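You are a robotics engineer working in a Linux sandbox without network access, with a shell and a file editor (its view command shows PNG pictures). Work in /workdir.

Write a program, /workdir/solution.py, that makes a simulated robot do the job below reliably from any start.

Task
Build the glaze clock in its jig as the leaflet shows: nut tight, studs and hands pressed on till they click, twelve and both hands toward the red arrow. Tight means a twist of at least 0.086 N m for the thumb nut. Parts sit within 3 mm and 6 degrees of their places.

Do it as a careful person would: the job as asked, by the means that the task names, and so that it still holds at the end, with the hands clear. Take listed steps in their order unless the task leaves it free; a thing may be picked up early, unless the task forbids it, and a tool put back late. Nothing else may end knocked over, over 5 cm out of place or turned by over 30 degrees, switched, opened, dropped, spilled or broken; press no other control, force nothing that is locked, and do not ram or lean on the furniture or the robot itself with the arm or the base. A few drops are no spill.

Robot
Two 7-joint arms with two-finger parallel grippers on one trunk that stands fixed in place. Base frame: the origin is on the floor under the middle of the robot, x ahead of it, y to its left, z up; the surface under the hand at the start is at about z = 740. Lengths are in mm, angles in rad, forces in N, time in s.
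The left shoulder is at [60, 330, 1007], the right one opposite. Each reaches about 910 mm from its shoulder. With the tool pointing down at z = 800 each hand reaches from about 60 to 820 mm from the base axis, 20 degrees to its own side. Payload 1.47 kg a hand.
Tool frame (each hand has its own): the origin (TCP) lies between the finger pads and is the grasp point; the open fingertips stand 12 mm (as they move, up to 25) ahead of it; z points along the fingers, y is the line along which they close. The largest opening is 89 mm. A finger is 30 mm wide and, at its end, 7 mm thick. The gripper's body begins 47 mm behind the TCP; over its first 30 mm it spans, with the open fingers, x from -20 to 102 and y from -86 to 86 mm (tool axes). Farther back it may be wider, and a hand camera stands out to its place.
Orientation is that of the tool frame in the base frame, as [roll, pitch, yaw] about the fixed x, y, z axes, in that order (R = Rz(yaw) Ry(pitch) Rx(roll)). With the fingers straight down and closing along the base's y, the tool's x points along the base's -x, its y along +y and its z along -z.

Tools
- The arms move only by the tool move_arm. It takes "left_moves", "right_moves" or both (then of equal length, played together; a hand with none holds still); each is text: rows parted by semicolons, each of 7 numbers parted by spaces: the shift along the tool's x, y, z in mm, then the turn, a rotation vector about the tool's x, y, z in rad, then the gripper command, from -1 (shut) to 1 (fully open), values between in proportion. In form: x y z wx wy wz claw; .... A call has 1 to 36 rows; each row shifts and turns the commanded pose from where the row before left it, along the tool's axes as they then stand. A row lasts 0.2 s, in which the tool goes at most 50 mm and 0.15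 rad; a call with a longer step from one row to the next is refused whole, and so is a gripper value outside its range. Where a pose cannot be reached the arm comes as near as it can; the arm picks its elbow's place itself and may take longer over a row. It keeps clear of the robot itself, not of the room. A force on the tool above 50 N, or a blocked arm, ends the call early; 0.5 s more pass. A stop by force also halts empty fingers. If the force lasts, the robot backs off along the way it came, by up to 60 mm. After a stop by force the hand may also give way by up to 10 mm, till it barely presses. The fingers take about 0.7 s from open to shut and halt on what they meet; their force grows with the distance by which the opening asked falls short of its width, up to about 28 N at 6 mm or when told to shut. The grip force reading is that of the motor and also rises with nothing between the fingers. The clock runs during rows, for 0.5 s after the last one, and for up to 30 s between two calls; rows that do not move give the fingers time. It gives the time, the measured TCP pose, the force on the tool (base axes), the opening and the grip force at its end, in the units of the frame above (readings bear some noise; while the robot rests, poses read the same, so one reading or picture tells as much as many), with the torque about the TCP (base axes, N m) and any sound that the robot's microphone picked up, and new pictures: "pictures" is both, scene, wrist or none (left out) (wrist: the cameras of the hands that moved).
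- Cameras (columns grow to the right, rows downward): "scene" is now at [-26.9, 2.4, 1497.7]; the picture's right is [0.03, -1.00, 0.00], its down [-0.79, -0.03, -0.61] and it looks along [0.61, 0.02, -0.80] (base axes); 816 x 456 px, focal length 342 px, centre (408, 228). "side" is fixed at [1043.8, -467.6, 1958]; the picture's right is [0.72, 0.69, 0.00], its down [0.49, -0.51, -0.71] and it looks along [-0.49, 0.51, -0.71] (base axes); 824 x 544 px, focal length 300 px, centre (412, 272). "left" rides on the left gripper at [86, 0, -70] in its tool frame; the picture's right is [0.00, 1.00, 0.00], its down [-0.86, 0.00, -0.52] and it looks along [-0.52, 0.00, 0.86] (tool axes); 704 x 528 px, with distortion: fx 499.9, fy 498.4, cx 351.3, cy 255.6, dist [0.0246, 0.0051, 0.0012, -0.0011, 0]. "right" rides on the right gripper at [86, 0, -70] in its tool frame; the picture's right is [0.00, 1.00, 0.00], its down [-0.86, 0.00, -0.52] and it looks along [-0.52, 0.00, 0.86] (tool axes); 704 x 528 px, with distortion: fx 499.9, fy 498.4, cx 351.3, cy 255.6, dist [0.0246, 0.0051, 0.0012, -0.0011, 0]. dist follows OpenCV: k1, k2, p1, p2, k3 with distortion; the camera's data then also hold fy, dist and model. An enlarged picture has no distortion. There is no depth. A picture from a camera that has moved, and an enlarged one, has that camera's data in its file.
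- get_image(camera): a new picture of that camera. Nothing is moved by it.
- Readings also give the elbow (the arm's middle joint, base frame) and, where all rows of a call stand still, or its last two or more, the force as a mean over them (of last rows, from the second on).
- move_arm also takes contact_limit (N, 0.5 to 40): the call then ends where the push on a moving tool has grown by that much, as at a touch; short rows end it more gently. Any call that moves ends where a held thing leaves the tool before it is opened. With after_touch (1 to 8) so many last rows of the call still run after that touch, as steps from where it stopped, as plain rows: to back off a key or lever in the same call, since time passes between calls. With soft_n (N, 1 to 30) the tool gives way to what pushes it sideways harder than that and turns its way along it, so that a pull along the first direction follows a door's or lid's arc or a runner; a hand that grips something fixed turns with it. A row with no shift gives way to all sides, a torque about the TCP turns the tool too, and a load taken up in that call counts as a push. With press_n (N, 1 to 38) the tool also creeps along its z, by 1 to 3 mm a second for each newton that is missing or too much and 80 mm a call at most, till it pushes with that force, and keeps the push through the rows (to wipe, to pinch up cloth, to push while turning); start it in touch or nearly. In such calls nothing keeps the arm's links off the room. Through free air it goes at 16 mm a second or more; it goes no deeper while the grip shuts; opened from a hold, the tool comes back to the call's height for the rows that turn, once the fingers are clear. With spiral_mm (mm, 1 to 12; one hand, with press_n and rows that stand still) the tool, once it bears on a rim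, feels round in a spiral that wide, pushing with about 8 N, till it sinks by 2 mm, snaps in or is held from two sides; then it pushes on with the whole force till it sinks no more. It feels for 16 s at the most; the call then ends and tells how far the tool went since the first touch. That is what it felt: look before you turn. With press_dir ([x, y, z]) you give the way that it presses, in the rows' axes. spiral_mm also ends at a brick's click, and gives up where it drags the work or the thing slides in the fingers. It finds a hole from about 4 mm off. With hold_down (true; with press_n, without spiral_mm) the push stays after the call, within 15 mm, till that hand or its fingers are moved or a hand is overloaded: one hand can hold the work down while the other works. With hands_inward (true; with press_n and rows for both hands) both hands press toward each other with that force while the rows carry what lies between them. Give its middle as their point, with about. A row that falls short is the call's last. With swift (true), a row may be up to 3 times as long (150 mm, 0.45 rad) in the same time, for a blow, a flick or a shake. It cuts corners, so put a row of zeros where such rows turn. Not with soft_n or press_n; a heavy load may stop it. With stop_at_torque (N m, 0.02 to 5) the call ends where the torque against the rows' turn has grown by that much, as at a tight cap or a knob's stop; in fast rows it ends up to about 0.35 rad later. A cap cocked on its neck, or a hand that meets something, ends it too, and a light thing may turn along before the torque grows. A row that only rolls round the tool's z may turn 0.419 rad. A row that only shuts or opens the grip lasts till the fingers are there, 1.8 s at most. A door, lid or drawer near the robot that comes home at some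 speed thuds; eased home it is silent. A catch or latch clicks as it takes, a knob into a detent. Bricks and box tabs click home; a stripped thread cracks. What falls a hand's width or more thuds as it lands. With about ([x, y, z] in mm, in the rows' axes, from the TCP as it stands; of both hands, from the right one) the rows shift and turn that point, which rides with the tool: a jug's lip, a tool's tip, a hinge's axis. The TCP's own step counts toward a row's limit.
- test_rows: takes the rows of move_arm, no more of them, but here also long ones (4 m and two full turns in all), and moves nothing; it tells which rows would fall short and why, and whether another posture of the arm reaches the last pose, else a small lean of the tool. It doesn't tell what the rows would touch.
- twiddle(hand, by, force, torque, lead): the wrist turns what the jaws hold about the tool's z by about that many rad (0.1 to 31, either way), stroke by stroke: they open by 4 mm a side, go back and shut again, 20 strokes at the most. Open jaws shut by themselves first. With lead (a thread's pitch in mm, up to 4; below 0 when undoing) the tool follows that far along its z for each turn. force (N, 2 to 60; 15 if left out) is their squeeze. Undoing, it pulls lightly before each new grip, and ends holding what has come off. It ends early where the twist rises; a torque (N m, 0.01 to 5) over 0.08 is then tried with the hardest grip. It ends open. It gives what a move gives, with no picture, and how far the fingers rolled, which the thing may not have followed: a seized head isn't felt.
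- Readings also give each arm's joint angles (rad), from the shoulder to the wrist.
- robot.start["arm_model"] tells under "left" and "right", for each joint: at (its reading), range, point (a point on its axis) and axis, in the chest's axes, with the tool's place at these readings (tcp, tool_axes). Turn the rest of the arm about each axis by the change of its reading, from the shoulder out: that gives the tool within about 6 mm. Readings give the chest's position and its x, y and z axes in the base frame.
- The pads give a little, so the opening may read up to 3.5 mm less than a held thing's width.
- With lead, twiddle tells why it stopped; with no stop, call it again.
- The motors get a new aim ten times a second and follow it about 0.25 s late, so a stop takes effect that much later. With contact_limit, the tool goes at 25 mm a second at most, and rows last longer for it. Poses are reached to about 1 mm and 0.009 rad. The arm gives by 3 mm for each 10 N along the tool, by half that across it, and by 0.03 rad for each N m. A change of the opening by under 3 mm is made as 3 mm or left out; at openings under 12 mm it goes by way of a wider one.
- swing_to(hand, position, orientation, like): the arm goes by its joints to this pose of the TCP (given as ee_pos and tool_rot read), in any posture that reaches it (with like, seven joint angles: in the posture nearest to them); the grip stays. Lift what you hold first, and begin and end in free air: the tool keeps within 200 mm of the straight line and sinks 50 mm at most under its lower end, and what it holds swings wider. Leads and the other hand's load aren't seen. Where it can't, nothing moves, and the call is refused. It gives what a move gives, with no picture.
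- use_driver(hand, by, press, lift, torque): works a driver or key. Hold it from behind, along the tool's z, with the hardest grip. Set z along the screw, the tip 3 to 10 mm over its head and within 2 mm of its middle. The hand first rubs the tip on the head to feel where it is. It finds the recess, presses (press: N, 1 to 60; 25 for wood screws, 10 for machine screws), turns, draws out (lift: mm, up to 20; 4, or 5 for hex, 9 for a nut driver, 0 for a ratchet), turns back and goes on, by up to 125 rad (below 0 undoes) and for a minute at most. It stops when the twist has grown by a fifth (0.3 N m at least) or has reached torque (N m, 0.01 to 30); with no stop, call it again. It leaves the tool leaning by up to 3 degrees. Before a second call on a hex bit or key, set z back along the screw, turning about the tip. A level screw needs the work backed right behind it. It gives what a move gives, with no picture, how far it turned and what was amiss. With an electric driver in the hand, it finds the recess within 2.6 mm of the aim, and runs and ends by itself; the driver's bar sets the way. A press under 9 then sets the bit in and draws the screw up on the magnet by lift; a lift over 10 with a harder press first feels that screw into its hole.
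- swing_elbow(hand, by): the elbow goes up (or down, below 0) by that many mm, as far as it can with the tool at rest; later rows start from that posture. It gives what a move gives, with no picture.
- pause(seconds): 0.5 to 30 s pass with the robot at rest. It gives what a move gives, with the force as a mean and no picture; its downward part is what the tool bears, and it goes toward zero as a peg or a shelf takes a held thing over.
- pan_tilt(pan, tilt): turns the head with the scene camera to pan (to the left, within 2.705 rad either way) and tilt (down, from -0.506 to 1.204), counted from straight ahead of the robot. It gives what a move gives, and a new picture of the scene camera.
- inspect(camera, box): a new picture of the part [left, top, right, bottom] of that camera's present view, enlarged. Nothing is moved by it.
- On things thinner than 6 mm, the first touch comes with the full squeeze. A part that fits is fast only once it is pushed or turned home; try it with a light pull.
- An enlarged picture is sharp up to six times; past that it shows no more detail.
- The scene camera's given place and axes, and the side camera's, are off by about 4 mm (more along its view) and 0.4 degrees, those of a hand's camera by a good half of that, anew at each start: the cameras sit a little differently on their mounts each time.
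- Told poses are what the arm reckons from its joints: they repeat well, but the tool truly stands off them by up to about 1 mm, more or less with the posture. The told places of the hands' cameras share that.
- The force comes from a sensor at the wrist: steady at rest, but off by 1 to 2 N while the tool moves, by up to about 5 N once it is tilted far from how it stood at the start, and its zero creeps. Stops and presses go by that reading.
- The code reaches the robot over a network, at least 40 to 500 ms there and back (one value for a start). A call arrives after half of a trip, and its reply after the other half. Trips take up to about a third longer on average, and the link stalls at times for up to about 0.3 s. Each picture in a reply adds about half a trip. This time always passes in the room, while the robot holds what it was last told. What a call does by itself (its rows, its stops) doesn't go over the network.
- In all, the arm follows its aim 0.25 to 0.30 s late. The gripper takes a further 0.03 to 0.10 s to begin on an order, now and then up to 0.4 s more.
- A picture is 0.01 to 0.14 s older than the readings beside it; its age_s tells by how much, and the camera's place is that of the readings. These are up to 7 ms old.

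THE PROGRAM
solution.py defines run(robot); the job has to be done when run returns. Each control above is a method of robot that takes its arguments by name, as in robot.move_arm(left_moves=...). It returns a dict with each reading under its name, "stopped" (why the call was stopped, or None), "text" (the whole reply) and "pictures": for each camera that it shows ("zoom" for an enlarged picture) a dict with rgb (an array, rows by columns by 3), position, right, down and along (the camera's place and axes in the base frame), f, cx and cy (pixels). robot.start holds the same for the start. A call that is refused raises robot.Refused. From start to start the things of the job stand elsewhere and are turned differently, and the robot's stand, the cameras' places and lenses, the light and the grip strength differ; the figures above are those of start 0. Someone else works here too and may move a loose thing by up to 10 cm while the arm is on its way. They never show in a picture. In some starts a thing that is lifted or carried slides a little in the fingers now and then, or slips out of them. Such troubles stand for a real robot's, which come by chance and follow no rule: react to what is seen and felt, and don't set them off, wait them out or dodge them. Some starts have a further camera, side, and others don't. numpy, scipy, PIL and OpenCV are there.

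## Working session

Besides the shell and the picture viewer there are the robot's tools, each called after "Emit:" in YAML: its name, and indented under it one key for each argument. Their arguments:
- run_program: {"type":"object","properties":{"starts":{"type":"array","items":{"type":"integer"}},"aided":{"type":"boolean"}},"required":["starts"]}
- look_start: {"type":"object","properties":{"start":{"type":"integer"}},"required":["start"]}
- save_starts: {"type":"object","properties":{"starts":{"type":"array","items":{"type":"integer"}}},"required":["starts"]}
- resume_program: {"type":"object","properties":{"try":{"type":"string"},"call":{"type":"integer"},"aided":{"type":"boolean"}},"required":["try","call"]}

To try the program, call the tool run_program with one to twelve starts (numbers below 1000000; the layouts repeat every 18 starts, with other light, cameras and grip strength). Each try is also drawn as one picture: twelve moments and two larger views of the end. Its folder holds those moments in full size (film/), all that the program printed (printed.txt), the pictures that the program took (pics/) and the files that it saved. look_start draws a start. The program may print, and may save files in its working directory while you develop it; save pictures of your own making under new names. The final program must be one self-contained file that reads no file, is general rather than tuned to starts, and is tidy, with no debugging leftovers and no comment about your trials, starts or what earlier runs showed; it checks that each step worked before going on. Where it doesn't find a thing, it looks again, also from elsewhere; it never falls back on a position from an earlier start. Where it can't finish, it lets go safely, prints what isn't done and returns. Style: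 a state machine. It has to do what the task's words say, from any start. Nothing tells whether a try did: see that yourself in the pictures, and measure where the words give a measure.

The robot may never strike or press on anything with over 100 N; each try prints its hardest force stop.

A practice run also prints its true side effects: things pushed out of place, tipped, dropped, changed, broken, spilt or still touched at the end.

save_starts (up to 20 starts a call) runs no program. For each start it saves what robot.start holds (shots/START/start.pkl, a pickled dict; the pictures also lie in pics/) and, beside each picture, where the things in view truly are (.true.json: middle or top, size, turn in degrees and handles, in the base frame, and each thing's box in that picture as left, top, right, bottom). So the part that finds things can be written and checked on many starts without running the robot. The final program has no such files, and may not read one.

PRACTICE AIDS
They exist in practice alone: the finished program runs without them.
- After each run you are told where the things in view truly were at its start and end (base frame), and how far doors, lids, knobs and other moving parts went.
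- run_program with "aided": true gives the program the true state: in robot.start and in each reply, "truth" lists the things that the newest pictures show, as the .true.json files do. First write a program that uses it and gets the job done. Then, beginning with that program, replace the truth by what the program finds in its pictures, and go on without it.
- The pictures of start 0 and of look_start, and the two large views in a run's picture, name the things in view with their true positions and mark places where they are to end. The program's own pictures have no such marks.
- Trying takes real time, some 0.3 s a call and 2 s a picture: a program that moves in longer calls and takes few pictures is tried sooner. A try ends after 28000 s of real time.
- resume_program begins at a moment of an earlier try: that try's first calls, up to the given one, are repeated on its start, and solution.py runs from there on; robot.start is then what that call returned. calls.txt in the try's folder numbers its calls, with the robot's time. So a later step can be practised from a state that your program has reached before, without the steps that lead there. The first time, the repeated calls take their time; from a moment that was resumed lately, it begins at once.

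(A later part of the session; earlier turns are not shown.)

```bash
cd /workdir && ls && wc -l src/*.py && cat build.sh && cat dev/tail.py
```

```text
__pycache__
build.sh
dev
pics
runs
shots
solution.py
src
start0
view
    16 src/00_head.py
   148 src/10_geometry.py
   217 src/20_views.py
   159 src/25_colours.py
    71 src/30_calibration.py
   366 src/40_parts.py
   189 src/50_bench.py
   288 src/60_arm.py
   192 src/70_crew.py
   268 src/75_handling.py
   503 src/80_job.py
  2417 total
#!/bin/bash
# ./build.sh -> dev/lib.py and a logging solution.py; ./build.sh final -> the plain solution.py
cd /workdir; cat src/[0-9]*.py > dev/lib.py
cat dev/lib.py dev/tail.py $1 > solution.py
python -m py_compile solution.py


# ---- development only ----
import traceback, pickle, time as _time
_log = open("log.txt", "w", buffering=1)
_count = [0]
def note(text, view=None, fit=None, outline=None):
    if view is not None:
        frame = fit.frame if isinstance(fit, Fit) else fit
        views = view
        im = view.rgb.copy()
        if frame is not None and outline is not None:
            pts = outline(apply(inverse(frame), place(view.camera)))[0]
            px = view.project(apply(frame, pts))
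            for p, ok in zip(px, view.shows(px)):
                cv2.circle(im, (int(p[0]), int(p[1])), 0, (255, 0, 255) if ok else (0, 255, 255), -1)
        _count[0] += 1
        name = "n%03d_%s" % (_count[0], text.replace(" ", "_")[:30])
        cv2.imwrite(name + ".jpg", im[..., ::-1], [cv2.IMWRITE_JPEG_QUALITY, 92])
        with open(name + ".pkl", "wb") as f:
            pickle.dump(dict(png=cv2.imencode(".jpg", view.rgb, [cv2.IMWRITE_JPEG_QUALITY, 98, cv2.IMWRITE_JPEG_SAMPLING_FACTOR, cv2.IMWRITE_JPEG_SAMPLING_FACTOR_444])[1], clear=cv2.imencode(".png", view.clear)[1], camera=view.camera, gain=view.gain, focal=view.focal, centre=view.centre, lens=view.lens, frame=frame), f)
        text = name + (" share %.2f/%d" % (fit.share, fit.seen) if isinstance(fit, Fit) else "") + (" at %s" % np.round(place(frame), 1) if frame is not None else "")
    _log.write(text + "\n")
_call = Arm.call
_READ = ("time_s", "left_", "right_", "chest", "head pan", "left joints", "right joints", "stops so far")
def _logged(self, control, **a):
    r = _call(self, control, **a)
    if control not in ("get_image", "inspect"):
        s = self.side
        extra = " | ".join(l for l in r["text"].split("\n") if l and not l.startswith(_READ))
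        opts = {k: v for k, v in a.items() if not k.endswith("_moves") and k not in ("hand", "position", "orientation", "like", "press_dir")}
        n = a[s + "_moves"].count(";") + 1 if s + "_moves" in a else ""
        _log.write(f"   {r['time_s']:.1f} {s[0]} {control[:4]}{n} {opts or ''} p{r[s + '_ee_pos']} w{r[s + '_width']} F{r[s + '_ft_force']} q3={r[s + '_joint angles'][2]} e{self.elbow_aside:.0f} {extra}\n")
    return r
Arm.call = _logged
_run = run
def run(robot):
    try:
        _run(robot)
    except Exception:
        note(traceback.format_exc()); print("crashed")
```

```bash
cd /workdir && cat src/00_head.py src/10_geometry.py src/20_views.py src/25_colours.py
```

```text
"""Builds the glaze clock in its jig, as a state machine.

Lengths are in mm and angles in rad.  A pose is a 4 x 4 matrix in the base frame.
"""
import copy
import math
from collections import Counter
from dataclasses import dataclass
from enum import Enum, auto
from itertools import product

import cv2
import numpy as np
from scipy.optimize import linear_sum_assignment
from scipy.spatial.transform import Rotation

# --------------------------------------------------------------------------
# Geometry
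# --------------------------------------------------------------------------

X, Y, Z = np.eye(3)


def unit(v):
    v = np.asarray(v, float)
    return v / np.maximum(np.linalg.norm(v, axis=-1, keepdims=True), 1e-12)


def wrap(angle):
    return (angle + math.pi) % math.tau - math.pi


def turn(vector):
    """The rotation matrix of a rotation vector."""
    return cv2.Rodrigues(np.asarray(vector, float))[0]


def turn_vector(matrix):
    return Rotation.from_matrix(matrix).as_rotvec()


def turn_onto(a, b):
    """The least rotation that takes direction a to direction b."""
    axis = np.cross(a, b)
    return turn(unit(axis) * math.atan2(np.linalg.norm(axis), np.dot(a, b)))


def angle_between(a, b):
    return math.acos(np.clip(unit(a) @ unit(b), -1, 1))


def heading(v):
    return math.atan2(v[1], v[0])


def toward(angle):
    return np.array([math.cos(angle), math.sin(angle), 0.0])


def pose(position=(0, 0, 0), rotation=np.eye(3)):
    matrix = np.eye(4)
    matrix[:3, :3], matrix[:3, 3] = rotation, position
    return matrix


def flat_pose(position, yaw):
    return pose(position, turn(yaw * Z))


def inverse(frame):
    return pose(-frame[:3, :3].T @ frame[:3, 3], frame[:3, :3].T)


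def apply(frame, points):
    return np.asarray(points, float) @ frame[:3, :3].T + frame[:3, 3]


def place(frame):
    return frame[:3, 3].copy()


def yaw_of(frame):
    return heading(frame[:3, 0])


def shifted(frame, by):
    return pose(frame[:3, 3] + by, frame[:3, :3])


def lifted(frame, by):
    return shifted(frame, by * Z)


def upright(frame):
    return flat_pose(place(frame), yaw_of(frame))


def flat_distance(a, b):
    return math.hypot(a[0] - b[0], a[1] - b[1])


def pointing_down(yaw, pitch=0.0):
    """Tool axes with the camera's side toward yaw; a pitch swings the fingers to that side."""
    return turn(yaw * Z) @ np.diag([1.0, -1.0, -1.0]) @ turn(pitch * Y)


def grid(half_x, half_y, step):
    spans = [np.linspace(-half, half, int(2 * half / step) + 2) for half in (half_x, half_y)]
    return np.stack(np.meshgrid(*spans), -1).reshape(-1, 2)


def border(half_x, half_y, step):
    points = grid(half_x, half_y, step)
    return points[(np.abs(points) > np.array([half_x, half_y]) - 0.1).any(1)]


def at_height(points, z):
    points = np.asarray(points, float)[..., :2]
    return np.concatenate([points, np.full_like(points[..., :1], z)], -1)


def ring(radius, count, centre=(0, 0, 0)):
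    angle = (np.arange(count) + 0.5) * math.tau / count
    return np.asarray(centre, float) + radius * np.c_[np.cos(angle), np.sin(angle), 0 * angle]


def turned_points(profile, count=32):
    """Points on a turned part whose profile lists (radius, height)."""
    return np.concatenate([ring(radius, count, height * Z) for radius, height in profile])


@dataclass
class Solid:
    """A prism with rounded corners along the z of its frame; a cylinder is one, too."""
    frame: np.ndarray
    half_x: float
    half_y: float
    corner: float
    low: float
    high: float
    bore: float = -math.inf

    def distance(self, points):
        local = apply(inverse(self.frame), points)
        x = np.abs(local[..., 0]) - self.half_x + self.corner
        y = np.abs(local[..., 1]) - self.half_y + self.corner
        across = (np.hypot(np.maximum(x, 0), np.maximum(y, 0))
                  + np.minimum(np.maximum(x, y), 0) - self.corner)
        across = np.maximum(across, self.bore - np.hypot(local[..., 0], local[..., 1]))
        along = np.maximum(local[..., 2] - self.high, self.low - local[..., 2])
        return (np.hypot(np.maximum(across, 0), np.maximum(along, 0))
                + np.minimum(np.maximum(across, along), 0))

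    def hull(self, margin=0.0):
        x, y = self.half_x - self.corner, self.half_y - self.corner
        centres = {(i * x, j * y, z) for i in (-1, 1) for j in (-1, 1) for z in (self.low, self.high)}
        return apply(self.frame, np.concatenate([ring(self.corner + margin, 16, centre)
                                                 for centre in sorted(centres)]))


def cylinder(frame, radius, low, high, bore=-math.inf):
    return Solid(frame, radius, radius, radius, low, high, bore)



# --------------------------------------------------------------------------
# Pictures, and fitting outlines to them
# --------------------------------------------------------------------------

def told_camera(picture):
    axes = np.array([picture["right"], picture["down"], picture["along"]], float).T
    return pose(picture["position"], Rotation.from_matrix(axes).as_matrix())


class View:
    """A picture with its camera, its white balance, and the solids known to hide parts of it."""

    def __init__(self, picture, camera=None, gain=1.0):
        self.rgb = np.ascontiguousarray(picture["rgb"], np.uint8)
        self.smooth = cv2.GaussianBlur(self.rgb.astype(np.float32), (0, 0), 1.0)
        self.camera = told_camera(picture) if camera is None else camera
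        self.gain = gain
        self.focal = np.array([picture["f"], picture.get("fy", picture["f"])], float)
        self.centre = np.array([picture["cx"], picture["cy"]], float)
        self.lens = np.array(picture.get("dist", np.zeros(5)), float)
        self.size = np.array(self.rgb.shape[1::-1])
        self.clear = np.zeros(self.rgb.shape[:2], np.uint8)
        self.clear[3:-3, 3:-3] = 1

    def project(self, points):
        local = apply(inverse(self.camera), points)
        plane = np.clip(local[..., :2] / np.maximum(local[..., 2:], 1.0), -4, 4)
        return self._bend(plane) * self.focal + self.centre

    def _bend(self, plane):
        if not self.lens.any():
            return plane
        k1, k2, p1, p2, k3 = self.lens
        x, y = plane[..., 0], plane[..., 1]
        r2 = x * x + y * y
        gain = 1 + r2 * (k1 + r2 * (k2 + r2 * k3))
        return np.stack([x * gain + 2 * p1 * x * y + p2 * (r2 + 2 * x * x),
                         y * gain + p1 * (r2 + 2 * y * y) + 2 * p2 * x * y], -1)

    def ray(self, pixels):
        bent = (np.asarray(pixels, float) - self.centre) / self.focal
        plane = bent
        for _ in range(4):
            plane = plane + bent - self._bend(plane)
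        return np.concatenate([plane, np.ones_like(plane[..., :1])], -1) @ self.camera[:3, :3].T

    def slide(self, points, z):
        """Moves points along their lines of sight to that height."""
        eye = place(self.camera)
        rays = np.asarray(points, float) - eye
        return eye + rays * ((z - eye[2]) / rays[..., 2:])

    def scale(self, point):
        """Pixels to a millimetre at that point."""
        return self.focal[0] / max(apply(inverse(self.camera), point)[2], 1.0)

    def hide(self, points):
        """Marks the pixels behind the convex hull of these points as not to be used."""
        hull = cv2.convexHull(np.clip(self.project(points), -9999, 9999).astype(np.int32))
        cv2.fillConvexPoly(self.clear, hull, 0)

    def less(self, solids):
        """A copy of this view in which these solids hide what lies behind them."""
        view = copy.copy(self)
        view.clear = self.clear.copy()
        for solid in solids:
            view.hide(solid.hull(1.0))
        return view

    def shows(self, pixels):
        return self.sample(pixels, self.clear) > 0

    def sample(self, pixels, image=None):
        """Interpolates the smoothed picture, or another of its size, at these pixels."""
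        image = self.smooth if image is None else image
        flat = (pixels.reshape(-1, 2) - 0.5).astype(np.float32)
        count = len(flat)
        grid = np.concatenate([flat, np.zeros((1024 - count % 1024, 2), np.float32)])
        values = cv2.remap(image, grid.reshape(-1, 1024, 2), None, cv2.INTER_LINEAR,
                           borderMode=cv2.BORDER_REPLICATE)
        return values.reshape(len(grid), -1)[:count].reshape(pixels.shape[:-1] + image.shape[2:])

    def balanced(self, pixels):
        """The true colours at these pixels; what is burnt out counts as white."""
        raw = self.sample(pixels)
        burnt = np.clip((raw.min(-1, keepdims=True) - 212) / 30, 0, 1)
        colours = raw * self.gain
        return (1 - burnt) * colours + burnt * raw * np.max(self.gain)

    def colours(self, points):
        return self.balanced(self.project(points))


def line(start, end, count):
    """An outline is a pair of arrays: its points, and its direction at each."""
    start, end = np.array(start, float), np.array(end, float)
    return np.linspace(start, end, count), np.tile(unit(end - start), (count, 1))


def circle(centre, radius, count=24):
    return ring(radius, count, centre), np.cross(Z, ring(1, count))


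def joined(outlines):
    return tuple(np.concatenate(part) for part in zip(*outlines))


def chosen(outline, keep):
    return outline[0][keep], outline[1][keep]


def hull_outline(eye, points, spacing):
    """The silhouette of the convex hull of these points, in even steps."""
    sight = unit(points.mean(0) - eye)
    across = unit(np.cross(sight, Z if abs(sight[2]) < 0.9 else X))
    local = (points - eye) @ np.c_[across, np.cross(sight, across), sight]
    flat = local[:, :2] / local[:, 2:] * local[:, 2].mean()
    order = cv2.convexHull(np.float32(flat), returnPoints=False)[:, 0]
    order = np.append(order, order[0])
    run = np.r_[0, np.cumsum(np.linalg.norm(np.diff(flat[order], axis=0), axis=1))]
    stops = np.arange(spacing / 2, run[-1], spacing)

    def at(distances):
        return np.stack([np.interp(distances, run, points[order, i]) for i in range(3)], 1)

    return at(stops), unit(at(stops + 0.2) - at(stops - 0.2))


def behind(points, eye, radius, low, high):
    """Which points an upright cylinder about the origin hides from the eye."""
    steps = np.linspace(0.3, 2 * radius + high - low, 24)[:, None]
    probes = points[:, None] + unit(eye - points)[:, None] * steps
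    return np.any((np.hypot(probes[..., 0], probes[..., 1]) < radius)
                  & (probes[..., 2] > low) & (probes[..., 2] < high), 1)


def outline_pixels(view, frame, outline):
    """Where an outline falls in the picture, and the unit normals to it there."""
    points, directions = outline
    pixels = view.project(apply(frame, points))
    along = unit(view.project(apply(frame, points + 0.05 * directions)) - pixels)
    return pixels, np.c_[along[:, 1], -along[:, 0]]


def find_edges(view, pixels, normals, reach):
    """Offsets along the normals to the nearest strong change of colour, and its strength."""
    step = 0.5
    offsets = np.arange(-reach - 1.5, reach + 1.6, step)
    profile = view.sample(pixels[:, None] + offsets[None, :, None] * normals[:, None])
    change = np.linalg.norm(profile[:, 4:] - profile[:, :-4], axis=2)
    offsets = offsets[2:-2]
    peak = (change[:, 1:-1] >= change[:, :-2]) & (change[:, 1:-1] > change[:, 2:])
    merit = np.sqrt(change[:, 1:-1]) * peak * np.exp(-0.5 * (offsets[1:-1] / reach) ** 2)
    best, rows = merit.argmax(1) + 1, np.arange(len(pixels))
    before, top, after = change[rows, best - 1], change[rows, best], change[rows, best + 1]
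    fine = 0.5 * (before - after) / np.minimum(before - 2 * top + after, -1e-6)
    return offsets[best] + step * np.clip(fine, -1, 1), top * (merit.max(1) > 0)


@dataclass
class Fit:
    frame: np.ndarray
    share: float          # the part of the outline in view that lies on edges
    seen: int             # the number of outline points in view


def nudged(frame, change, axes):
    return pose(place(frame) + axes @ change[:3], turn(axes @ change[3:]) @ frame[:3, :3])


def edge_equations(view, frame, outline, reach, free, axes):
    """For each outline point in view: mm to its edge, their rates of change, trust, pixel size."""
    outline = outline(apply(inverse(frame), place(view.camera)))
    pixels, normals = outline_pixels(view, frame, outline)
    keep = view.shows(pixels)
    if keep.sum() < 3:
        return np.zeros(0), np.zeros((0, len(free))), np.zeros(0), np.zeros(0)
    points, pixels, normals = outline[0][keep], pixels[keep], normals[keep]
    scale = view.scale(apply(frame, points.mean(0)))
    offsets, strength = find_edges(view, pixels, normals, max(reach * scale, 1.5))
    slopes = [np.sum(normals * (view.project(apply(nudged(frame, step, axes), points)) - pixels), 1)
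              for step in 1e-4 * np.eye(6)[free]]
    return (offsets / scale, np.stack(slopes, 1) / (1e-4 * scale),
            np.clip((strength - 3) / 10, 0, 1), np.full(len(points), 1 / scale))


def fit_outline(views, frame, outline, spread, reaches, tolerance=0.3, axes=None):
    """Moves a frame till its outline lies on the edges of the pictures.

    outline(eye) gives the outline in the frame's own axes, spread the doubt about its three
    shifts and three turns along these or other axes (0 fixes one), and reaches how far to
    search in each round.
    """
    axes = frame[:3, :3] if axes is None else axes
    spread = np.array(spread, float)
    free = np.flatnonzero(spread > 0)
    prior = 1 / spread[free] ** 2
    total = np.zeros(6)
    fit = Fit(frame, 0.0, 0)
    for reach in reaches:
        offsets, slopes, trust, pixel = joined(
            [edge_equations(view, fit.frame, outline, reach, free, axes) for view in views])
        if len(offsets) < 8:
            return Fit(frame, 0.0, len(offsets))
        noise = np.maximum(0.25 * reach, 0.5 * pixel)
        change = np.zeros(len(free))
        for width in (4.0, 2.5, 1.5, 1.0, 1.0):
            miss = (offsets - slopes @ change) / (width * noise)
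            weight = trust / (1 + miss ** 2) ** 2 / noise ** 2 * min(1.0, 40 / len(offsets))
            change = np.linalg.solve(slopes.T @ (slopes * weight[:, None]) + np.diag(prior),
                                     slopes.T @ (weight * offsets) - prior * total[free])
        total[free] += change
        close = np.abs(offsets - slopes @ change) < np.maximum(tolerance, pixel)
        fit = Fit(nudged(frame, total, axes), float(np.mean(close & (trust > 0.3))), len(offsets))
    return fit


# --------------------------------------------------------------------------
# Colours, and finding things by them in a plan view
# --------------------------------------------------------------------------

HOURS = ("red", "orange", "yellow", "green", "teal", "blue",
         "purple", "pink", "white", "tan", "brown", "black")
TABLE_COLOUR = np.array([0.36, 0.50, 0.61])

# Hue (degrees), saturation and log brightness, then how much each of the three varies.
PAINTS = {
    "red": (9, .79, -.6, 5, .15, .4), "orange": (33, .79, -.3, 4, .12, .25),
    "yellow": (50, .78, -.25, 4, .13, .3), "green": (131, .35, -.6, 14, .10, .3),
    "teal": (178, .62, -.72, 6, .18, .35), "blue": (215, .70, -.7, 3, .14, .4),
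    "purple": (264, .28, -.4, 10, .06, .3), "pink": (-1, .31, -.3, 8, .07, .3),
    "white": (90, .04, -.15, 60, .05, .25), "tan": (45, .34, -.33, 4, .07, .3),
    "brown": (28, .62, -.95, 5, .17, .3), "black": (45, .2, -1.7, 40, .22, .4),
    "table": (206, .41, -.5, 3, .06, .2), "shadow": (205, .45, -.9, 5, .09, .35),
    "smear": (202, .24, -.35, 6, .09, .18),
    "brass": (46, .80, -.55, 5, .15, .5), "wood": (44, .40, -.15, 8, .14, .4),
    "grey": (90, .04, -.45, 60, .08, .35), "case": (200, .08, -1.5, 60, .14, .55),
}
BACKGROUND = ("table", "shadow", "smear")


def table_gain(picture):
    """The gains that give the blue table in this picture its true colour."""
    rgb = picture["rgb"][::4, ::4].reshape(-1, 3).astype(float)
    ratio = (rgb[:, 0] + 12) / (rgb[:, 2] + 12)
    blue = (ratio > 0.4) & (ratio < 0.86) & (rgb.mean(1) > 55) & (rgb[:, 1] > rgb[:, 0])
    if blue.mean() < 0.03:
        return None
    return TABLE_COLOUR / np.median(rgb[blue], 0)


class Tones:
    """Tells how well each of many balanced colours agrees with a paint."""

    def __init__(self, colours):
        hsv = cv2.cvtColor(np.float32(colours).reshape(-1, 1, 3), cv2.COLOR_RGB2HSV)
        hue, saturation, value = np.moveaxis(hsv.reshape(np.shape(colours)), -1, 0)
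        self.a, self.b = saturation * np.cos(np.radians(hue)), saturation * np.sin(np.radians(hue))
        self.brightness = np.log(value + 0.03)
        self.known = {}

    def like(self, paint):
        if paint not in self.known:
            hue, saturation, brightness, by_hue, by_saturation, by_brightness = PAINTS[paint]
            cos, sin = math.cos(math.radians(hue)), math.sin(math.radians(hue))
            across = (self.b * cos - self.a * sin) / (0.02 + saturation * math.radians(by_hue))
            along = (self.a * cos + self.b * sin - saturation) / by_saturation
            light = (self.brightness - brightness) / by_brightness
            self.known[paint] = np.exp(-0.5 * (across ** 2 + along ** 2 + light ** 2))
            if paint in ("black", "case"):
                self.known[paint] += np.clip((-1.45 - self.brightness) / 0.4, 0, 1)
        return self.known[paint]

    def chance(self, paint, rivals=BACKGROUND):
        """The chance that a colour is this paint, and neither a rival nor something unknown."""
        others = sum(self.like(rival) for rival in rivals if rival != paint)
        return self.like(paint) / (self.like(paint) + others + 0.01)

    def bare_table(self):
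        table = sum(self.like(paint) for paint in BACKGROUND)
        return table / (table + self.like("blue") + self.like("white") + 0.003)


class Plan:
    """Pictures laid onto a level plane; rows run along x and columns along y."""

    def __init__(self, views, low, high, z, cell):
        self.views, self.low, self.cell = views, np.array([low[0], low[1], z], float), cell
        x, y = np.meshgrid(np.arange(low[0], high[0], cell), np.arange(low[1], high[1], cell),
                           indexing="ij")
        self.points = np.dstack([x, y, np.full_like(x, z)]).astype(float)
        colours = np.zeros(self.points.shape, np.float32)
        self.seen = np.zeros(x.shape, bool)
        for view in views:
            pixels = view.project(self.points)
            fresh = view.shows(pixels) & ~self.seen
            colours[fresh] = view.balanced(pixels[fresh])
            self.seen |= fresh
        self.tones = Tones(colours)

    @classmethod
    def around(cls, views, centre, half, cell=1.0):
        return cls(views, centre[:2] - half, centre[:2] + half, centre[2], cell)

    def index(self, points):
        cells = np.rint((np.asarray(points)[..., :2] - self.low[:2]) / self.cell).astype(int)
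        cells = np.clip(cells, 0, np.array(self.seen.shape) - 1)
        return cells[..., 0], cells[..., 1]

    def layer(self, name):
        """How much each cell looks like a paint, like bare table, or dark."""
        if name == "table":
            return self.tones.bare_table() * self.seen
        if name == "dark":
            return np.clip((-1.0 - self.tones.brightness) / 0.3, 0, 1) * self.seen
        return self.tones.chance(name) * self.seen

    def disc_mean(self, layer, radius):
        span = np.arange(-math.ceil(radius / self.cell), math.ceil(radius / self.cell) + 1)
        disc = np.float32(np.hypot(*np.meshgrid(span, span)) * self.cell <= radius)
        return cv2.filter2D(np.float32(layer), -1, disc / disc.sum(),
                            borderType=cv2.BORDER_CONSTANT)

    def spots(self, layer, inner, gap, outer):
        """Scores round spots: the mean within inner, less the mean from gap to outer."""
        ring = (self.disc_mean(layer, outer) * outer ** 2
                - self.disc_mean(layer, gap) * gap ** 2) / (outer ** 2 - gap ** 2)
        return self.disc_mean(layer, inner) - ring

    def peaks(self, score, count, apart):
        score, found = score.copy(), []
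        for _ in range(count):
            best = np.unravel_index(score.argmax(), score.shape)
            found.append((self.points[best].copy(), float(score[best])))
            score[np.linalg.norm(self.points - self.points[best], axis=2) < apart] = -9
        return found

    def covered(self, points):
        """The cells that the convex hull of these points stands on or hides."""
        points = np.concatenate([self.views[0].slide(points, self.low[2]), points])
        cells = np.rint((points[:, 1::-1] - self.low[1::-1]) / self.cell).astype(np.int32)
        mask = np.zeros(self.seen.shape, np.uint8)
        return cv2.fillConvexPoly(mask, cv2.convexHull(cells), 1) > 0

    def match(self, template, yaws, blur, allowed=True):
        """The level pose and the score (1 at best) with which a template suits the plan best.

        A template lists (layer, points, weight): the mean of the layer over those points counts
        with that weight.
        """
        pad = int(max(np.hypot(*np.transpose(points)[:2]).max()
                      for _, points, _ in template) / self.cell) + 2
        layers = [np.pad(cv2.GaussianBlur(np.float32(self.layer(name)), (0, 0), blur / self.cell),
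                         pad) for name, _, _ in template]
        rows, columns = self.seen.shape
        full = sum(max(weight, 0) for _, _, weight in template)
        best = None, -9.0
        for yaw in yaws:
            score = np.zeros((rows, columns), np.float32)
            for layer, (_, points, weight) in zip(layers, template):
                cells = np.asarray(points, float)[:, :2] @ turn(yaw * Z)[:2, :2].T / self.cell
                total = np.zeros_like(score)
                for row, column in np.rint(cells).astype(int) + pad:
                    total += layer[row:row + rows, column:column + columns]
                score += weight / full / len(points) * total
            score = np.where(allowed, score, -9)
            at = np.unravel_index(score.argmax(), score.shape)
            if score[at] > best[1]:
                best = flat_pose(self.points[at], yaw), float(score[at])
        return best


def all_yaws(degrees):
    return np.radians(np.arange(0, 360, degrees))
```

```bash
cd /workdir && cat src/30_calibration.py src/40_parts.py
```

```text
# --------------------------------------------------------------------------
# The gripper, and where its camera really sits
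# --------------------------------------------------------------------------

FULL_OPENING = 89.0
FINGER_HALF_WIDTH = 16.0
FINGER_THICKNESS = 7.0
CAMERA_LOOK = math.asin(0.5172)
NOMINAL_MOUNT = pose((85.65, 0, -70.3), turn(-CAMERA_LOOK * Y) @ turn(math.pi / 2 * Z))


def tip_ahead(opening):
    """How far the fingertips stand ahead of the TCP at this opening."""
    return math.sqrt(55.0 ** 2 - (opening / 2 - 9.0) ** 2) - 30.0


def finger_corners(opening, side):
    """Points in the tool frame whose convex hull holds one finger."""
    return np.array([(x, side * (opening / 2 + out), tip_ahead(opening) - back)
                     for x in (-FINGER_HALF_WIDTH, FINGER_HALF_WIDTH)
                     for out, back in ((0, 0), (FINGER_THICKNESS, 0), (0, 60), (24, 60))])


def hand_points(opening, fine=True):
    """Points on the fingers, the gripper's body, its camera and the wrist, in the tool frame."""
    tip, inner = tip_ahead(opening), opening / 2
    across = np.linspace(-FINGER_HALF_WIDTH, FINGER_HALF_WIDTH, 9 if fine else 3)
    points = [(x, side * (inner + out), tip) for side in (-1, 1) for x in across
              for out in (0, FINGER_THICKNESS / 2, FINGER_THICKNESS)]
    points += [(x, side * (inner + out), tip - back) for side in (-1, 1) for x in across[::2]
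               for back in ((4, 8, 13, 20, 30, 45) if fine else (45,))
               for out in (0, FINGER_THICKNESS + 0.2 * back)]
    points += [(x, side * (inner + 42), z) for side in (-1, 1) for x in (-20, 20) for z in (-47, -80)]
    points += [(x, y, z) for x in (70, 103) for y in (-22, 22) for z in (-47, -90)]
    points += [(-70, y, z) for y in (-20, 20) for z in (-85, -150)]
    points += [55 * toward(yaw) + z * Z for yaw in np.arange(8) * math.tau / 8
               for z in (-77, -170, -280)]
    return np.array(points)


def finger_outline(side):
    """The straight edges of a fully open finger, as its own camera sees them."""
    pad, back = side * FULL_OPENING / 2, side * (FULL_OPENING / 2 + 6.46)
    return joined([line((-9.5, pad, 10.8), (11.5, pad, 10.8), 14),
                   line((-14.5, pad, 5), (-14.5, pad, -9), 12),
                   line((16.5, back, 7), (16.5, back, -3), 12),
                   line((14, pad + side * 3.5, 11.8), (14, pad + side * 6, 11.8), 5)])


def find_mount(picture):
    """The camera's pose in the tool frame, from a picture of the open fingers."""
    view = View(picture, NOMINAL_MOUNT)
    shade = np.log(view.smooth.max(2) + 10)
    shifts = np.stack(np.meshgrid(*[np.arange(-28.0, 29.0)] * 2), -1).reshape(-1, 1, 2)
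    found = []
    for side in (-1, 1):
        pixels, normals = outline_pixels(view, np.eye(4), finger_outline(side))
        contrast = (view.sample(pixels + shifts + 1.5 * normals, shade)
                    - view.sample(pixels + shifts - 1.5 * normals, shade))
        shift = shifts[np.minimum(np.abs(contrast), 0.8).mean(1).argmax()]
        found.append((finger_outline(side)[0][26:], pixels[26:] + shift))
    points, pixels = joined(found)
    across = np.eye(3) - np.einsum("ni,nj->nij", *[unit(view.ray(pixels))] * 2)
    eye = np.linalg.solve(across.sum(0), np.einsum("nij,nj->i", across, points))
    view.camera = pose(eye, NOMINAL_MOUNT[:3, :3])
    both = joined([finger_outline(-1), finger_outline(1)])
    fit = fit_outline([view], np.eye(4), lambda _: both, [2, 2, 2, .004, .004, .004],
                      [0.8, 0.5, 0.3, 0.3], tolerance=0.15)
    return inverse(fit.frame) @ view.camera, fit.share


# --------------------------------------------------------------------------
# The things of the job: their shapes, and how to find them in pictures
# --------------------------------------------------------------------------

TABLE_Z = 740.0
HERE = np.eye(4)


@dataclass
class Sighting:
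    """Where a picture shows a part, and how surely, from 0 to 1."""
    frame: np.ndarray = None
    merit: float = 0.0


@dataclass(eq=False)
class Board:
    """A wooden board on the table, with its frame in the middle of its top."""
    name: str
    half_x: float
    half_y: float
    thickness: float
    marks: tuple = ()         # more of its template
    standing: tuple = ()      # (x, y, half width, height) of what stands on it

    def template(self):
        return [("wood", grid(self.half_x - 5, self.half_y - 5, 36), 1.0),
                ("table", border(self.half_x + 13, self.half_y + 7, 25), 0.7), *self.marks]

    def outline(self, eye):
        top = Solid(HERE, self.half_x - 0.3, self.half_y - 0.3, 4, -1, -0.5)
        return hull_outline(eye, top.hull(), 8)

    def solids(self, frame):
        return [Solid(frame, self.half_x, self.half_y, 4, -self.thickness, 0)] + [
            Solid(frame @ pose((x, y, 0)), half, half, 6, 0, height)
            for x, y, half, height in self.standing]

    def find(self, plan, yaws, allowed=True):
        frame, score = plan.match(self.template(), yaws, 4, allowed)
        frame = pose(plan.views[0].slide(place(frame), TABLE_Z + self.thickness), frame[:3, :3])
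        fit = fit_outline(plan.views, frame, self.outline, [8, 8, 0, 0, 0, .12], [10, 6, 3, 2], 1.0)
        return fit.frame if score > 0.6 else None


POCKET_DEPTH = 15.0
POST_X, POST_YS, POST_HEIGHT = -20, (69, 23, -23, -69), 8.0
JIG = Board("jig", 110, 75, 12, (("red", [(93, -5), (93, 5), (97, 0)], 0.4),),
            ((0, 0, 38, POCKET_DEPTH), *[(x, y, 7, 16) for x in (-50, 50) for y in (-50, 50)]))
RACK = Board("rack", 41, 111, 12)
TRAY = Board("tray", 40, 94, 10, (("dark", [(-5, -23), (5, -23), (-5, -69), (10, -69)], 0.2),),
             tuple((POST_X, y, 6, POST_HEIGHT + 4) for y in POST_YS))
BOARDS = (JIG, RACK, TRAY)


def fit_resting(view, frame, outline, top):
    """Fits a large part that lies level or, failing that, high up or askew on other things.

    top is the point of it that is known to lie in the right line of sight.
    """
    level = fit_outline([view], frame, outline, [4, 4, .5, 0, 0, .1], [5, 3, 2, 1, 0.5])
    if level.share > 0.65:
        return level
    spread, seen = [4, 4, 8, .12, .12, .1], apply(frame, top)
    fits = []
    for up, lean in product((0, 13, 26, 39), (np.zeros(3), *ring(0.2, 6), *ring(0.42, 10))):
        rotation = turn(lean) @ frame[:3, :3]
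        guess = pose(view.slide(seen, seen[2] + up) - rotation @ top, rotation)
        fits.append(fit_outline([view], guess, outline, spread, [6, 4, 2.5, 1.5], 0.8))
    askew = max((fit_outline([view], fit.frame, outline, spread, [2, 1, 0.5])
                 for fit in sorted(fits, key=lambda fit: -fit.share)[:5]), key=lambda fit: fit.share)
    return askew if askew.share > level.share + 0.12 else level


CASE_HALF, CASE_HEIGHT = 28.0, 16.0
BUSH_RADIUS, BUSH_TOP = 4.0, 33.0
PIPE_RADIUS, PIPE_TOP = 2.65, 42.0
PIN_RADIUS, PIN_TOP = 1.5, 50.0


class Movement:
    """Its frame lies under its shaft, with x toward the hanger."""
    name = "movement"
    caught = 4.0          # it stops lower than this over its seat once it has found its way in
    askew = 0.5           # how far the tool may lean as it sets it there
    play = (2, 2, 1.5, .03, .03, .08)         # how it may shift and turn in the fingers
    template = [("case", grid(23, 23, 12), 1.0), ("case", border(36, 36, 12), -0.8)]
    case = Solid(HERE, CASE_HALF, CASE_HALF, 6, 0.5, CASE_HEIGHT - 0.5).hull()
    stages = ((BUSH_RADIUS, CASE_HEIGHT, BUSH_TOP - 1), (PIPE_RADIUS, BUSH_TOP + 1, PIPE_TOP - 1),
              (PIN_RADIUS, PIPE_TOP + 1, PIN_TOP - 1))
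    lettering = np.array([(x, y, CASE_HEIGHT) for x in (-19.5, -18, -16.5) for y in range(-18, 19)])

    def outline(self, eye):
        """The case, and the straight sides of the bush, the pipe and the pin."""
        shaft = joined([hull_outline(eye, turned_points([(radius, low), (radius, high)]), 0.8)
                        for radius, low, high in self.stages])
        return joined([hull_outline(eye, self.case, 3), chosen(shaft, np.abs(shaft[1][:, 2]) > 0.9)])

    def solids(self, frame):
        return [Solid(frame, CASE_HALF, CASE_HALF, 6, 0, CASE_HEIGHT),
                Solid(frame @ pose(37 * X), 9, 10, 0, 0, CASE_HEIGHT),
                cylinder(frame, BUSH_RADIUS, 0, PIN_TOP)]

    def spot(self, views, low, high, floor, allowed):
        plan = Plan(views, low, high, floor + CASE_HEIGHT - 3, 2.0)
        top, score = plan.match(self.template, all_yaws(6)[:15], 2.0, allowed(plan))
        return pose(at_height(place(top), floor), top[:3, :3]) if score > 0.5 else None

    def measure(self, view, frame):
        """The lettering on the case lies opposite the hanger."""
        def brightness(frame):
            shade = view.colours(apply(frame, self.lettering)).min(1).reshape(3, -1).max(0)
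            return np.sort(shade)[:-10].mean()

        fit = fit_resting(view, frame, self.outline, CASE_HEIGHT * Z)
        turns = [fit.frame @ flat_pose((0, 0, 0), yaw) for yaw in all_yaws(90)]
        return Sighting(max(turns, key=brightness), fit.share)


DIAL_THICKNESS = 6.4
RIM_INSIDE, RIM_OUTSIDE, RIM_TOP = 78.0, 86.0, 13.6
HOLE_CIRCLE, RING_RADIUS = 61.0, 12.5
HOLES = np.array([HOLE_CIRCLE * toward(-hour * math.tau / 12) for hour in range(12)])


class Face:
    """Its frame lies in the middle of its dial, with x toward the twelve."""
    name = "face"
    caught, askew = 5.0, 0.6
    play = (2, 2, 6, .08, .08, .03)
    template = [(colour, ring(9, 4, hole), 1.0) for colour, hole in zip(HOURS, HOLES)]
    rings = joined([circle(hole, RING_RADIUS, 20) for hole in HOLES])

    def outline(self, eye):
        """The coloured rings, as far as the rim does not hide them."""
        at_rim = self.rings[0] + (eye - self.rings[0]) * RIM_TOP / max(eye[2], RIM_TOP + 1)
        return chosen(self.rings, np.hypot(at_rim[:, 0], at_rim[:, 1]) < RIM_INSIDE - 1.5)

    def solids(self, frame):
        return [cylinder(frame, RIM_OUTSIDE, -DIAL_THICKNESS, 0),
                cylinder(frame, RIM_OUTSIDE, 0, RIM_TOP, RIM_INSIDE)]

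    def spot(self, views, low, high, floor, allowed):
        plan = Plan(views, low, high, floor + DIAL_THICKNESS, 2.5)
        frame, score = plan.match(self.template, all_yaws(5), 2.5, allowed(plan))
        return frame if score > 0.35 else None

    def measure(self, view, frame):
        fit = fit_resting(view, frame, self.outline, np.zeros(3))
        return Sighting(fit.frame, fit.share)


MOVEMENT, FACE = Movement(), Face()
SHAFT_STAGES = ((BUSH_RADIUS, 0, 10.0), (PIPE_RADIUS, 11, 19.3), (PIN_RADIUS, 20, 27.3))


def shaft_outline(eye, lowest):
    """The shaft, from that height over the dial on."""
    parts = []
    for stage, (radius, low, high) in enumerate(SHAFT_STAGES):
        low = max(low, lowest)
        if high > low + 3:
            outline = hull_outline(eye, turned_points([(radius, low), (radius, high)]), 0.6)
            keep = outline[0][:, 2] > low + 0.5
            for radius, low, high in SHAFT_STAGES[stage + 1:]:
                keep &= ~behind(outline[0], eye, radius + 0.6, low - 1, high)
            parts.append(chosen(outline, keep))
    return joined(parts)


STUD_RADIUS, STUD_TOP = 8.0, 15.0
PEG_RADIUS, PEG_LENGTH = 3.4, 5.6
HEAD_POINTS = turned_points([(8, 0), (7.8, 10.5), (7.4, 12), (6.2, 13.6), (4.4, 14.5), (2, 15)])
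PEG_POINTS = turned_points([(2.3, -PEG_LENGTH), (PEG_RADIUS, -3.8), (PEG_RADIUS, 0)], 16)
STUD_POINTS = np.concatenate([HEAD_POINTS, PEG_POINTS])
STUD_MIDDLE = 6.8 * Z
LYING = math.radians(91.5)
PEG_DOWN = np.diag([1.0, -1.0, -1.0])         # a stud's axes in a tool that points to its peg


def head_outline(eye):
    return hull_outline(eye, HEAD_POINTS, 1.0)


def resting_stud(view, middle, yaw, tilt, floor):
    """A stud that touches the floor, with the middle of its head in line of sight with a point."""
    rotation = turn(yaw * Z) @ turn(tilt * Y)
    lowest = ((STUD_POINTS - STUD_MIDDLE) @ rotation[2]).min()
    return pose(view.slide(middle, floor - lowest) - rotation @ STUD_MIDDLE, rotation)


def stud_layer(tones, colour):
    own = 3 * tones.like(colour)
    rivals = sum(tones.like(paint) for paint in HOURS + BACKGROUND if paint != colour)
    return own / (own + rivals + 0.02)


class StudPatch:
    """The pixels round a stud, to judge how well a pose of it explains them."""

    def __init__(self, view, middle, colour):
        self.view = view
        self.step = view.scale(middle) / 2
        self.first = view.project(middle) - 36 * self.step
        span = np.arange(73) * self.step
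        pixels = self.first + np.stack(np.meshgrid(span, span), -1)
        tones, shown = Tones(view.balanced(pixels)), view.shows(pixels)
        head, table = stud_layer(tones, colour), tones.bare_table()
        self.head = (head - 0.25 - 0.5 * table) * shown
        grey = tones.chance("grey", BACKGROUND + tuple(c for c in HOURS if c != "white"))
        self.peg = self.head if colour == "white" else 2 * (grey - 0.35) * shown

    def region(self, frame, points):
        cells = (self.view.project(apply(frame, points)) - self.first) / self.step
        hull = cv2.convexHull(np.rint(16 * cells).astype(np.int32))
        return cv2.fillConvexPoly(np.zeros(self.head.shape, np.uint8), hull, 1, shift=4) > 0

    def score(self, frame):
        head, peg = self.region(frame, HEAD_POINTS), self.region(frame, PEG_POINTS)
        if apply(inverse(frame), place(self.view.camera))[2] < 0:
            head &= ~peg
        else:
            peg &= ~head
        return (self.head[head].sum() + self.peg[peg].sum()) / 700


class Stud:
    """Its frame lies in its shoulder, with z from the peg to the dome."""
    caught, askew = 4.0, 0.13
    play = (2, .3, 1, 0, .04, 0)

    def __init__(self, hour):
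        self.colour, self.hole = HOURS[hour], HOLES[hour]
        self.name = self.colour + " stud"

    def outline(self, eye):
        head, peg = head_outline(eye), hull_outline(eye, PEG_POINTS, 0.7)
        peg = chosen(peg, (peg[0][:, 2] < -0.4) & ~behind(peg[0], eye, STUD_RADIUS + 0.4, 0, 12))
        hidden = behind(head[0], eye, PEG_RADIUS + 0.7, -PEG_LENGTH, 0.4)
        return joined([chosen(head, ~hidden), peg])

    def solids(self, frame):
        return [cylinder(frame, STUD_RADIUS, 0, STUD_TOP - 1),
                cylinder(frame, PEG_RADIUS, -PEG_LENGTH, 0)]

    def fit_seated(self, view, seat):
        return fit_outline([view], seat, head_outline, [.3, .3, 3, 0, 0, 0], [3, 2, 1, 0.5])

    def fit(self, view, middle, floor):
        """Its pose where it rests about there, and a score for that; lying is the likeliest."""
        patch = StudPatch(view, middle, self.colour)
        results = []
        for tilt, step, tries in ((LYING, 15, 4), (0.8, 30, 1), (2.0, 20, 2), (2.6, 30, 2),
                                  (3.1, 360, 1)):
            lying = tilt == LYING
            spread = [0, 2, 2, .3, 0, 0] if lying else [2, 2, 2, .3, .2, 0]
            guesses = [resting_stud(view, middle, yaw, tilt, floor) for yaw in all_yaws(step)]
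            for frame in sorted(guesses, key=patch.score, reverse=True)[:tries]:
                for reaches in ([2.5, 2, 1.5], [1.2, 0.8, 0.5]):
                    fit = fit_outline([view], frame, self.outline, spread, reaches)
                    axis = fit.frame[:3, 2]
                    frame = resting_stud(view, apply(fit.frame, STUD_MIDDLE), heading(axis),
                                         LYING if lying else angle_between(axis, Z), floor)
                results.append((frame, patch.score(frame) + 0.6 * fit.share + 0.07 * lying))
        return max(results, key=lambda result: result[1])


STUDS = tuple(Stud(hour) for hour in range(12))


def spot_studs(plan, studs, allowed, possible):
    """Gives each of these studs the spot that suits its colour best, and no spot to two.

    allowed marks the cells that may show a stud, possible those where its middle may lie.
    """
    scores = [plan.spots(stud_layer(plan.tones, stud.colour) * plan.seen * allowed, 7, 11, 15)
              * possible for stud in studs]
    peaks = [peak for score in scores for peak in plan.peaks(score, 4, 14)]
    spots = []
    for point, _ in sorted(peaks, key=lambda peak: -peak[1]):
        if all(flat_distance(point, spot) > 11 for spot in spots):
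            spots.append(point)
    near = np.ones((5, 5), np.uint8)
    merit = np.array([cv2.dilate(score, near)[plan.index(spots)] for score in scores])
    rows, columns = linear_sum_assignment(-np.log(np.maximum(merit, 0.25)))
    return [(studs[row], spots[column], merit[row, column]) for row, column in zip(rows, columns)]


BLADE_HEIGHT = 2.5


@dataclass(eq=False)
class Fitting:
    """A part that goes onto the shaft; its frame lies under its hub, with x along a blade."""
    name: str
    paint: str
    radius: float
    height: float
    hole: float           # radius of the hole in its top
    tips: float           # height of the fingertips over its underside when it is held
    seat: float           # height of its place over the dial
    caught: float         # it stops lower than this over its place once the shaft is in its hole
    blade: tuple = ()     # (distance from the hub's middle, half width)
    askew = 0.4

    def outline(self, eye):
        hub = hull_outline(eye, turned_points([(self.radius, 0), (self.radius, self.height)]), 1.2)
        if self.hole:
            return joined([hub, circle(self.height * Z, self.hole, 14)])
        if not self.blade:
            return hub
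        blade = hull_outline(eye, np.array([(x, side * half, BLADE_HEIGHT) for x, half in self.blade
                                            for side in (-1, 1)]), 1.5)
        return joined([chosen(hub, (hub[0][:, 0] < 0) | (np.abs(hub[0][:, 1]) > 3)),
                       chosen(blade, (blade[0][:, 0] > self.radius + 2)
                              & ~behind(blade[0], eye, self.radius + 1, 0, self.height))])

    def solids(self, frame):
        solids = [cylinder(frame, self.radius, 0, self.height)]
        if self.blade:
            half = self.blade[-1][0] / 2
            solids.append(Solid(frame @ pose(half * X), half, 4, 4, 1, BLADE_HEIGHT + 0.5))
        return solids

    @property
    def play(self):
        return 1.5, .3, .7, 0, .03, .05 if self.blade else 0

    @property
    def template(self):
        parts = [(self.paint, ring(0.72 * self.radius, 8), 1.0),
                 (self.paint, ring(self.radius + 4, 12), -0.8)]
        if self.blade:
            along = np.linspace(14, self.blade[-1][0] - 8, 5)
            parts += [("dark", [(x, 0) for x in along], 1.0),
                      ("dark", [(x, y) for x in along for y in (-9, 9)], -0.8)]
        return parts

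    def spot(self, views, low, high, floor, allowed):
        plan = Plan(views, low, high, floor + self.height / 2, 1.5)
        top, score = plan.match(self.template, all_yaws(6 if self.blade else 360), 1.2, allowed(plan))
        return pose(at_height(place(top), floor), top[:3, :3]) if score > 0.45 else None

    def measure(self, view, frame):
        fit = fit_outline([view], frame, self.outline, [3, 3, 0, 0, 0, .1 if self.blade else 0],
                          [4, 2, 1, 0.5])
        return Sighting(fit.frame, fit.share)

    def fit_seated(self, view, seat):
        """It may sit on its seat, or be caught higher up the shaft."""
        fits = [fit_outline([view], lifted(seat, up), self.outline,
                            [.3, .3, 3, 0, 0, .1 if self.blade else 0], [3, 2, 1, 0.5])
                for up in (0, 5, 10)]
        return fits[0] if fits[0].share > 0.55 else max(fits, key=lambda fit: fit.share)


WASHER = Fitting("washer", "brass", 12, 2, 0, -2.2, 0, 5.5)
NUT = Fitting("nut", "brass", 9.6, 8, 4.2, 1.5, 2, 7.3)
HOUR_HAND = Fitting("hour hand", "dark", 6.5, 8, 0, 1.5, 11, 4.5, ((4, 2), (23, 4.5), (34, 0)))
MINUTE_HAND = Fitting("minute hand", "brass", 6.5, 10, 0, 1.5, 20, 4, ((4, 1.7), (35, 3), (50, 0)))
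HANDS = (HOUR_HAND, MINUTE_HAND)
FITTINGS = (WASHER, NUT, *HANDS)

LEAFLET_ORDER = (MOVEMENT, FACE, WASHER, NUT, *STUDS, *HANDS)
```

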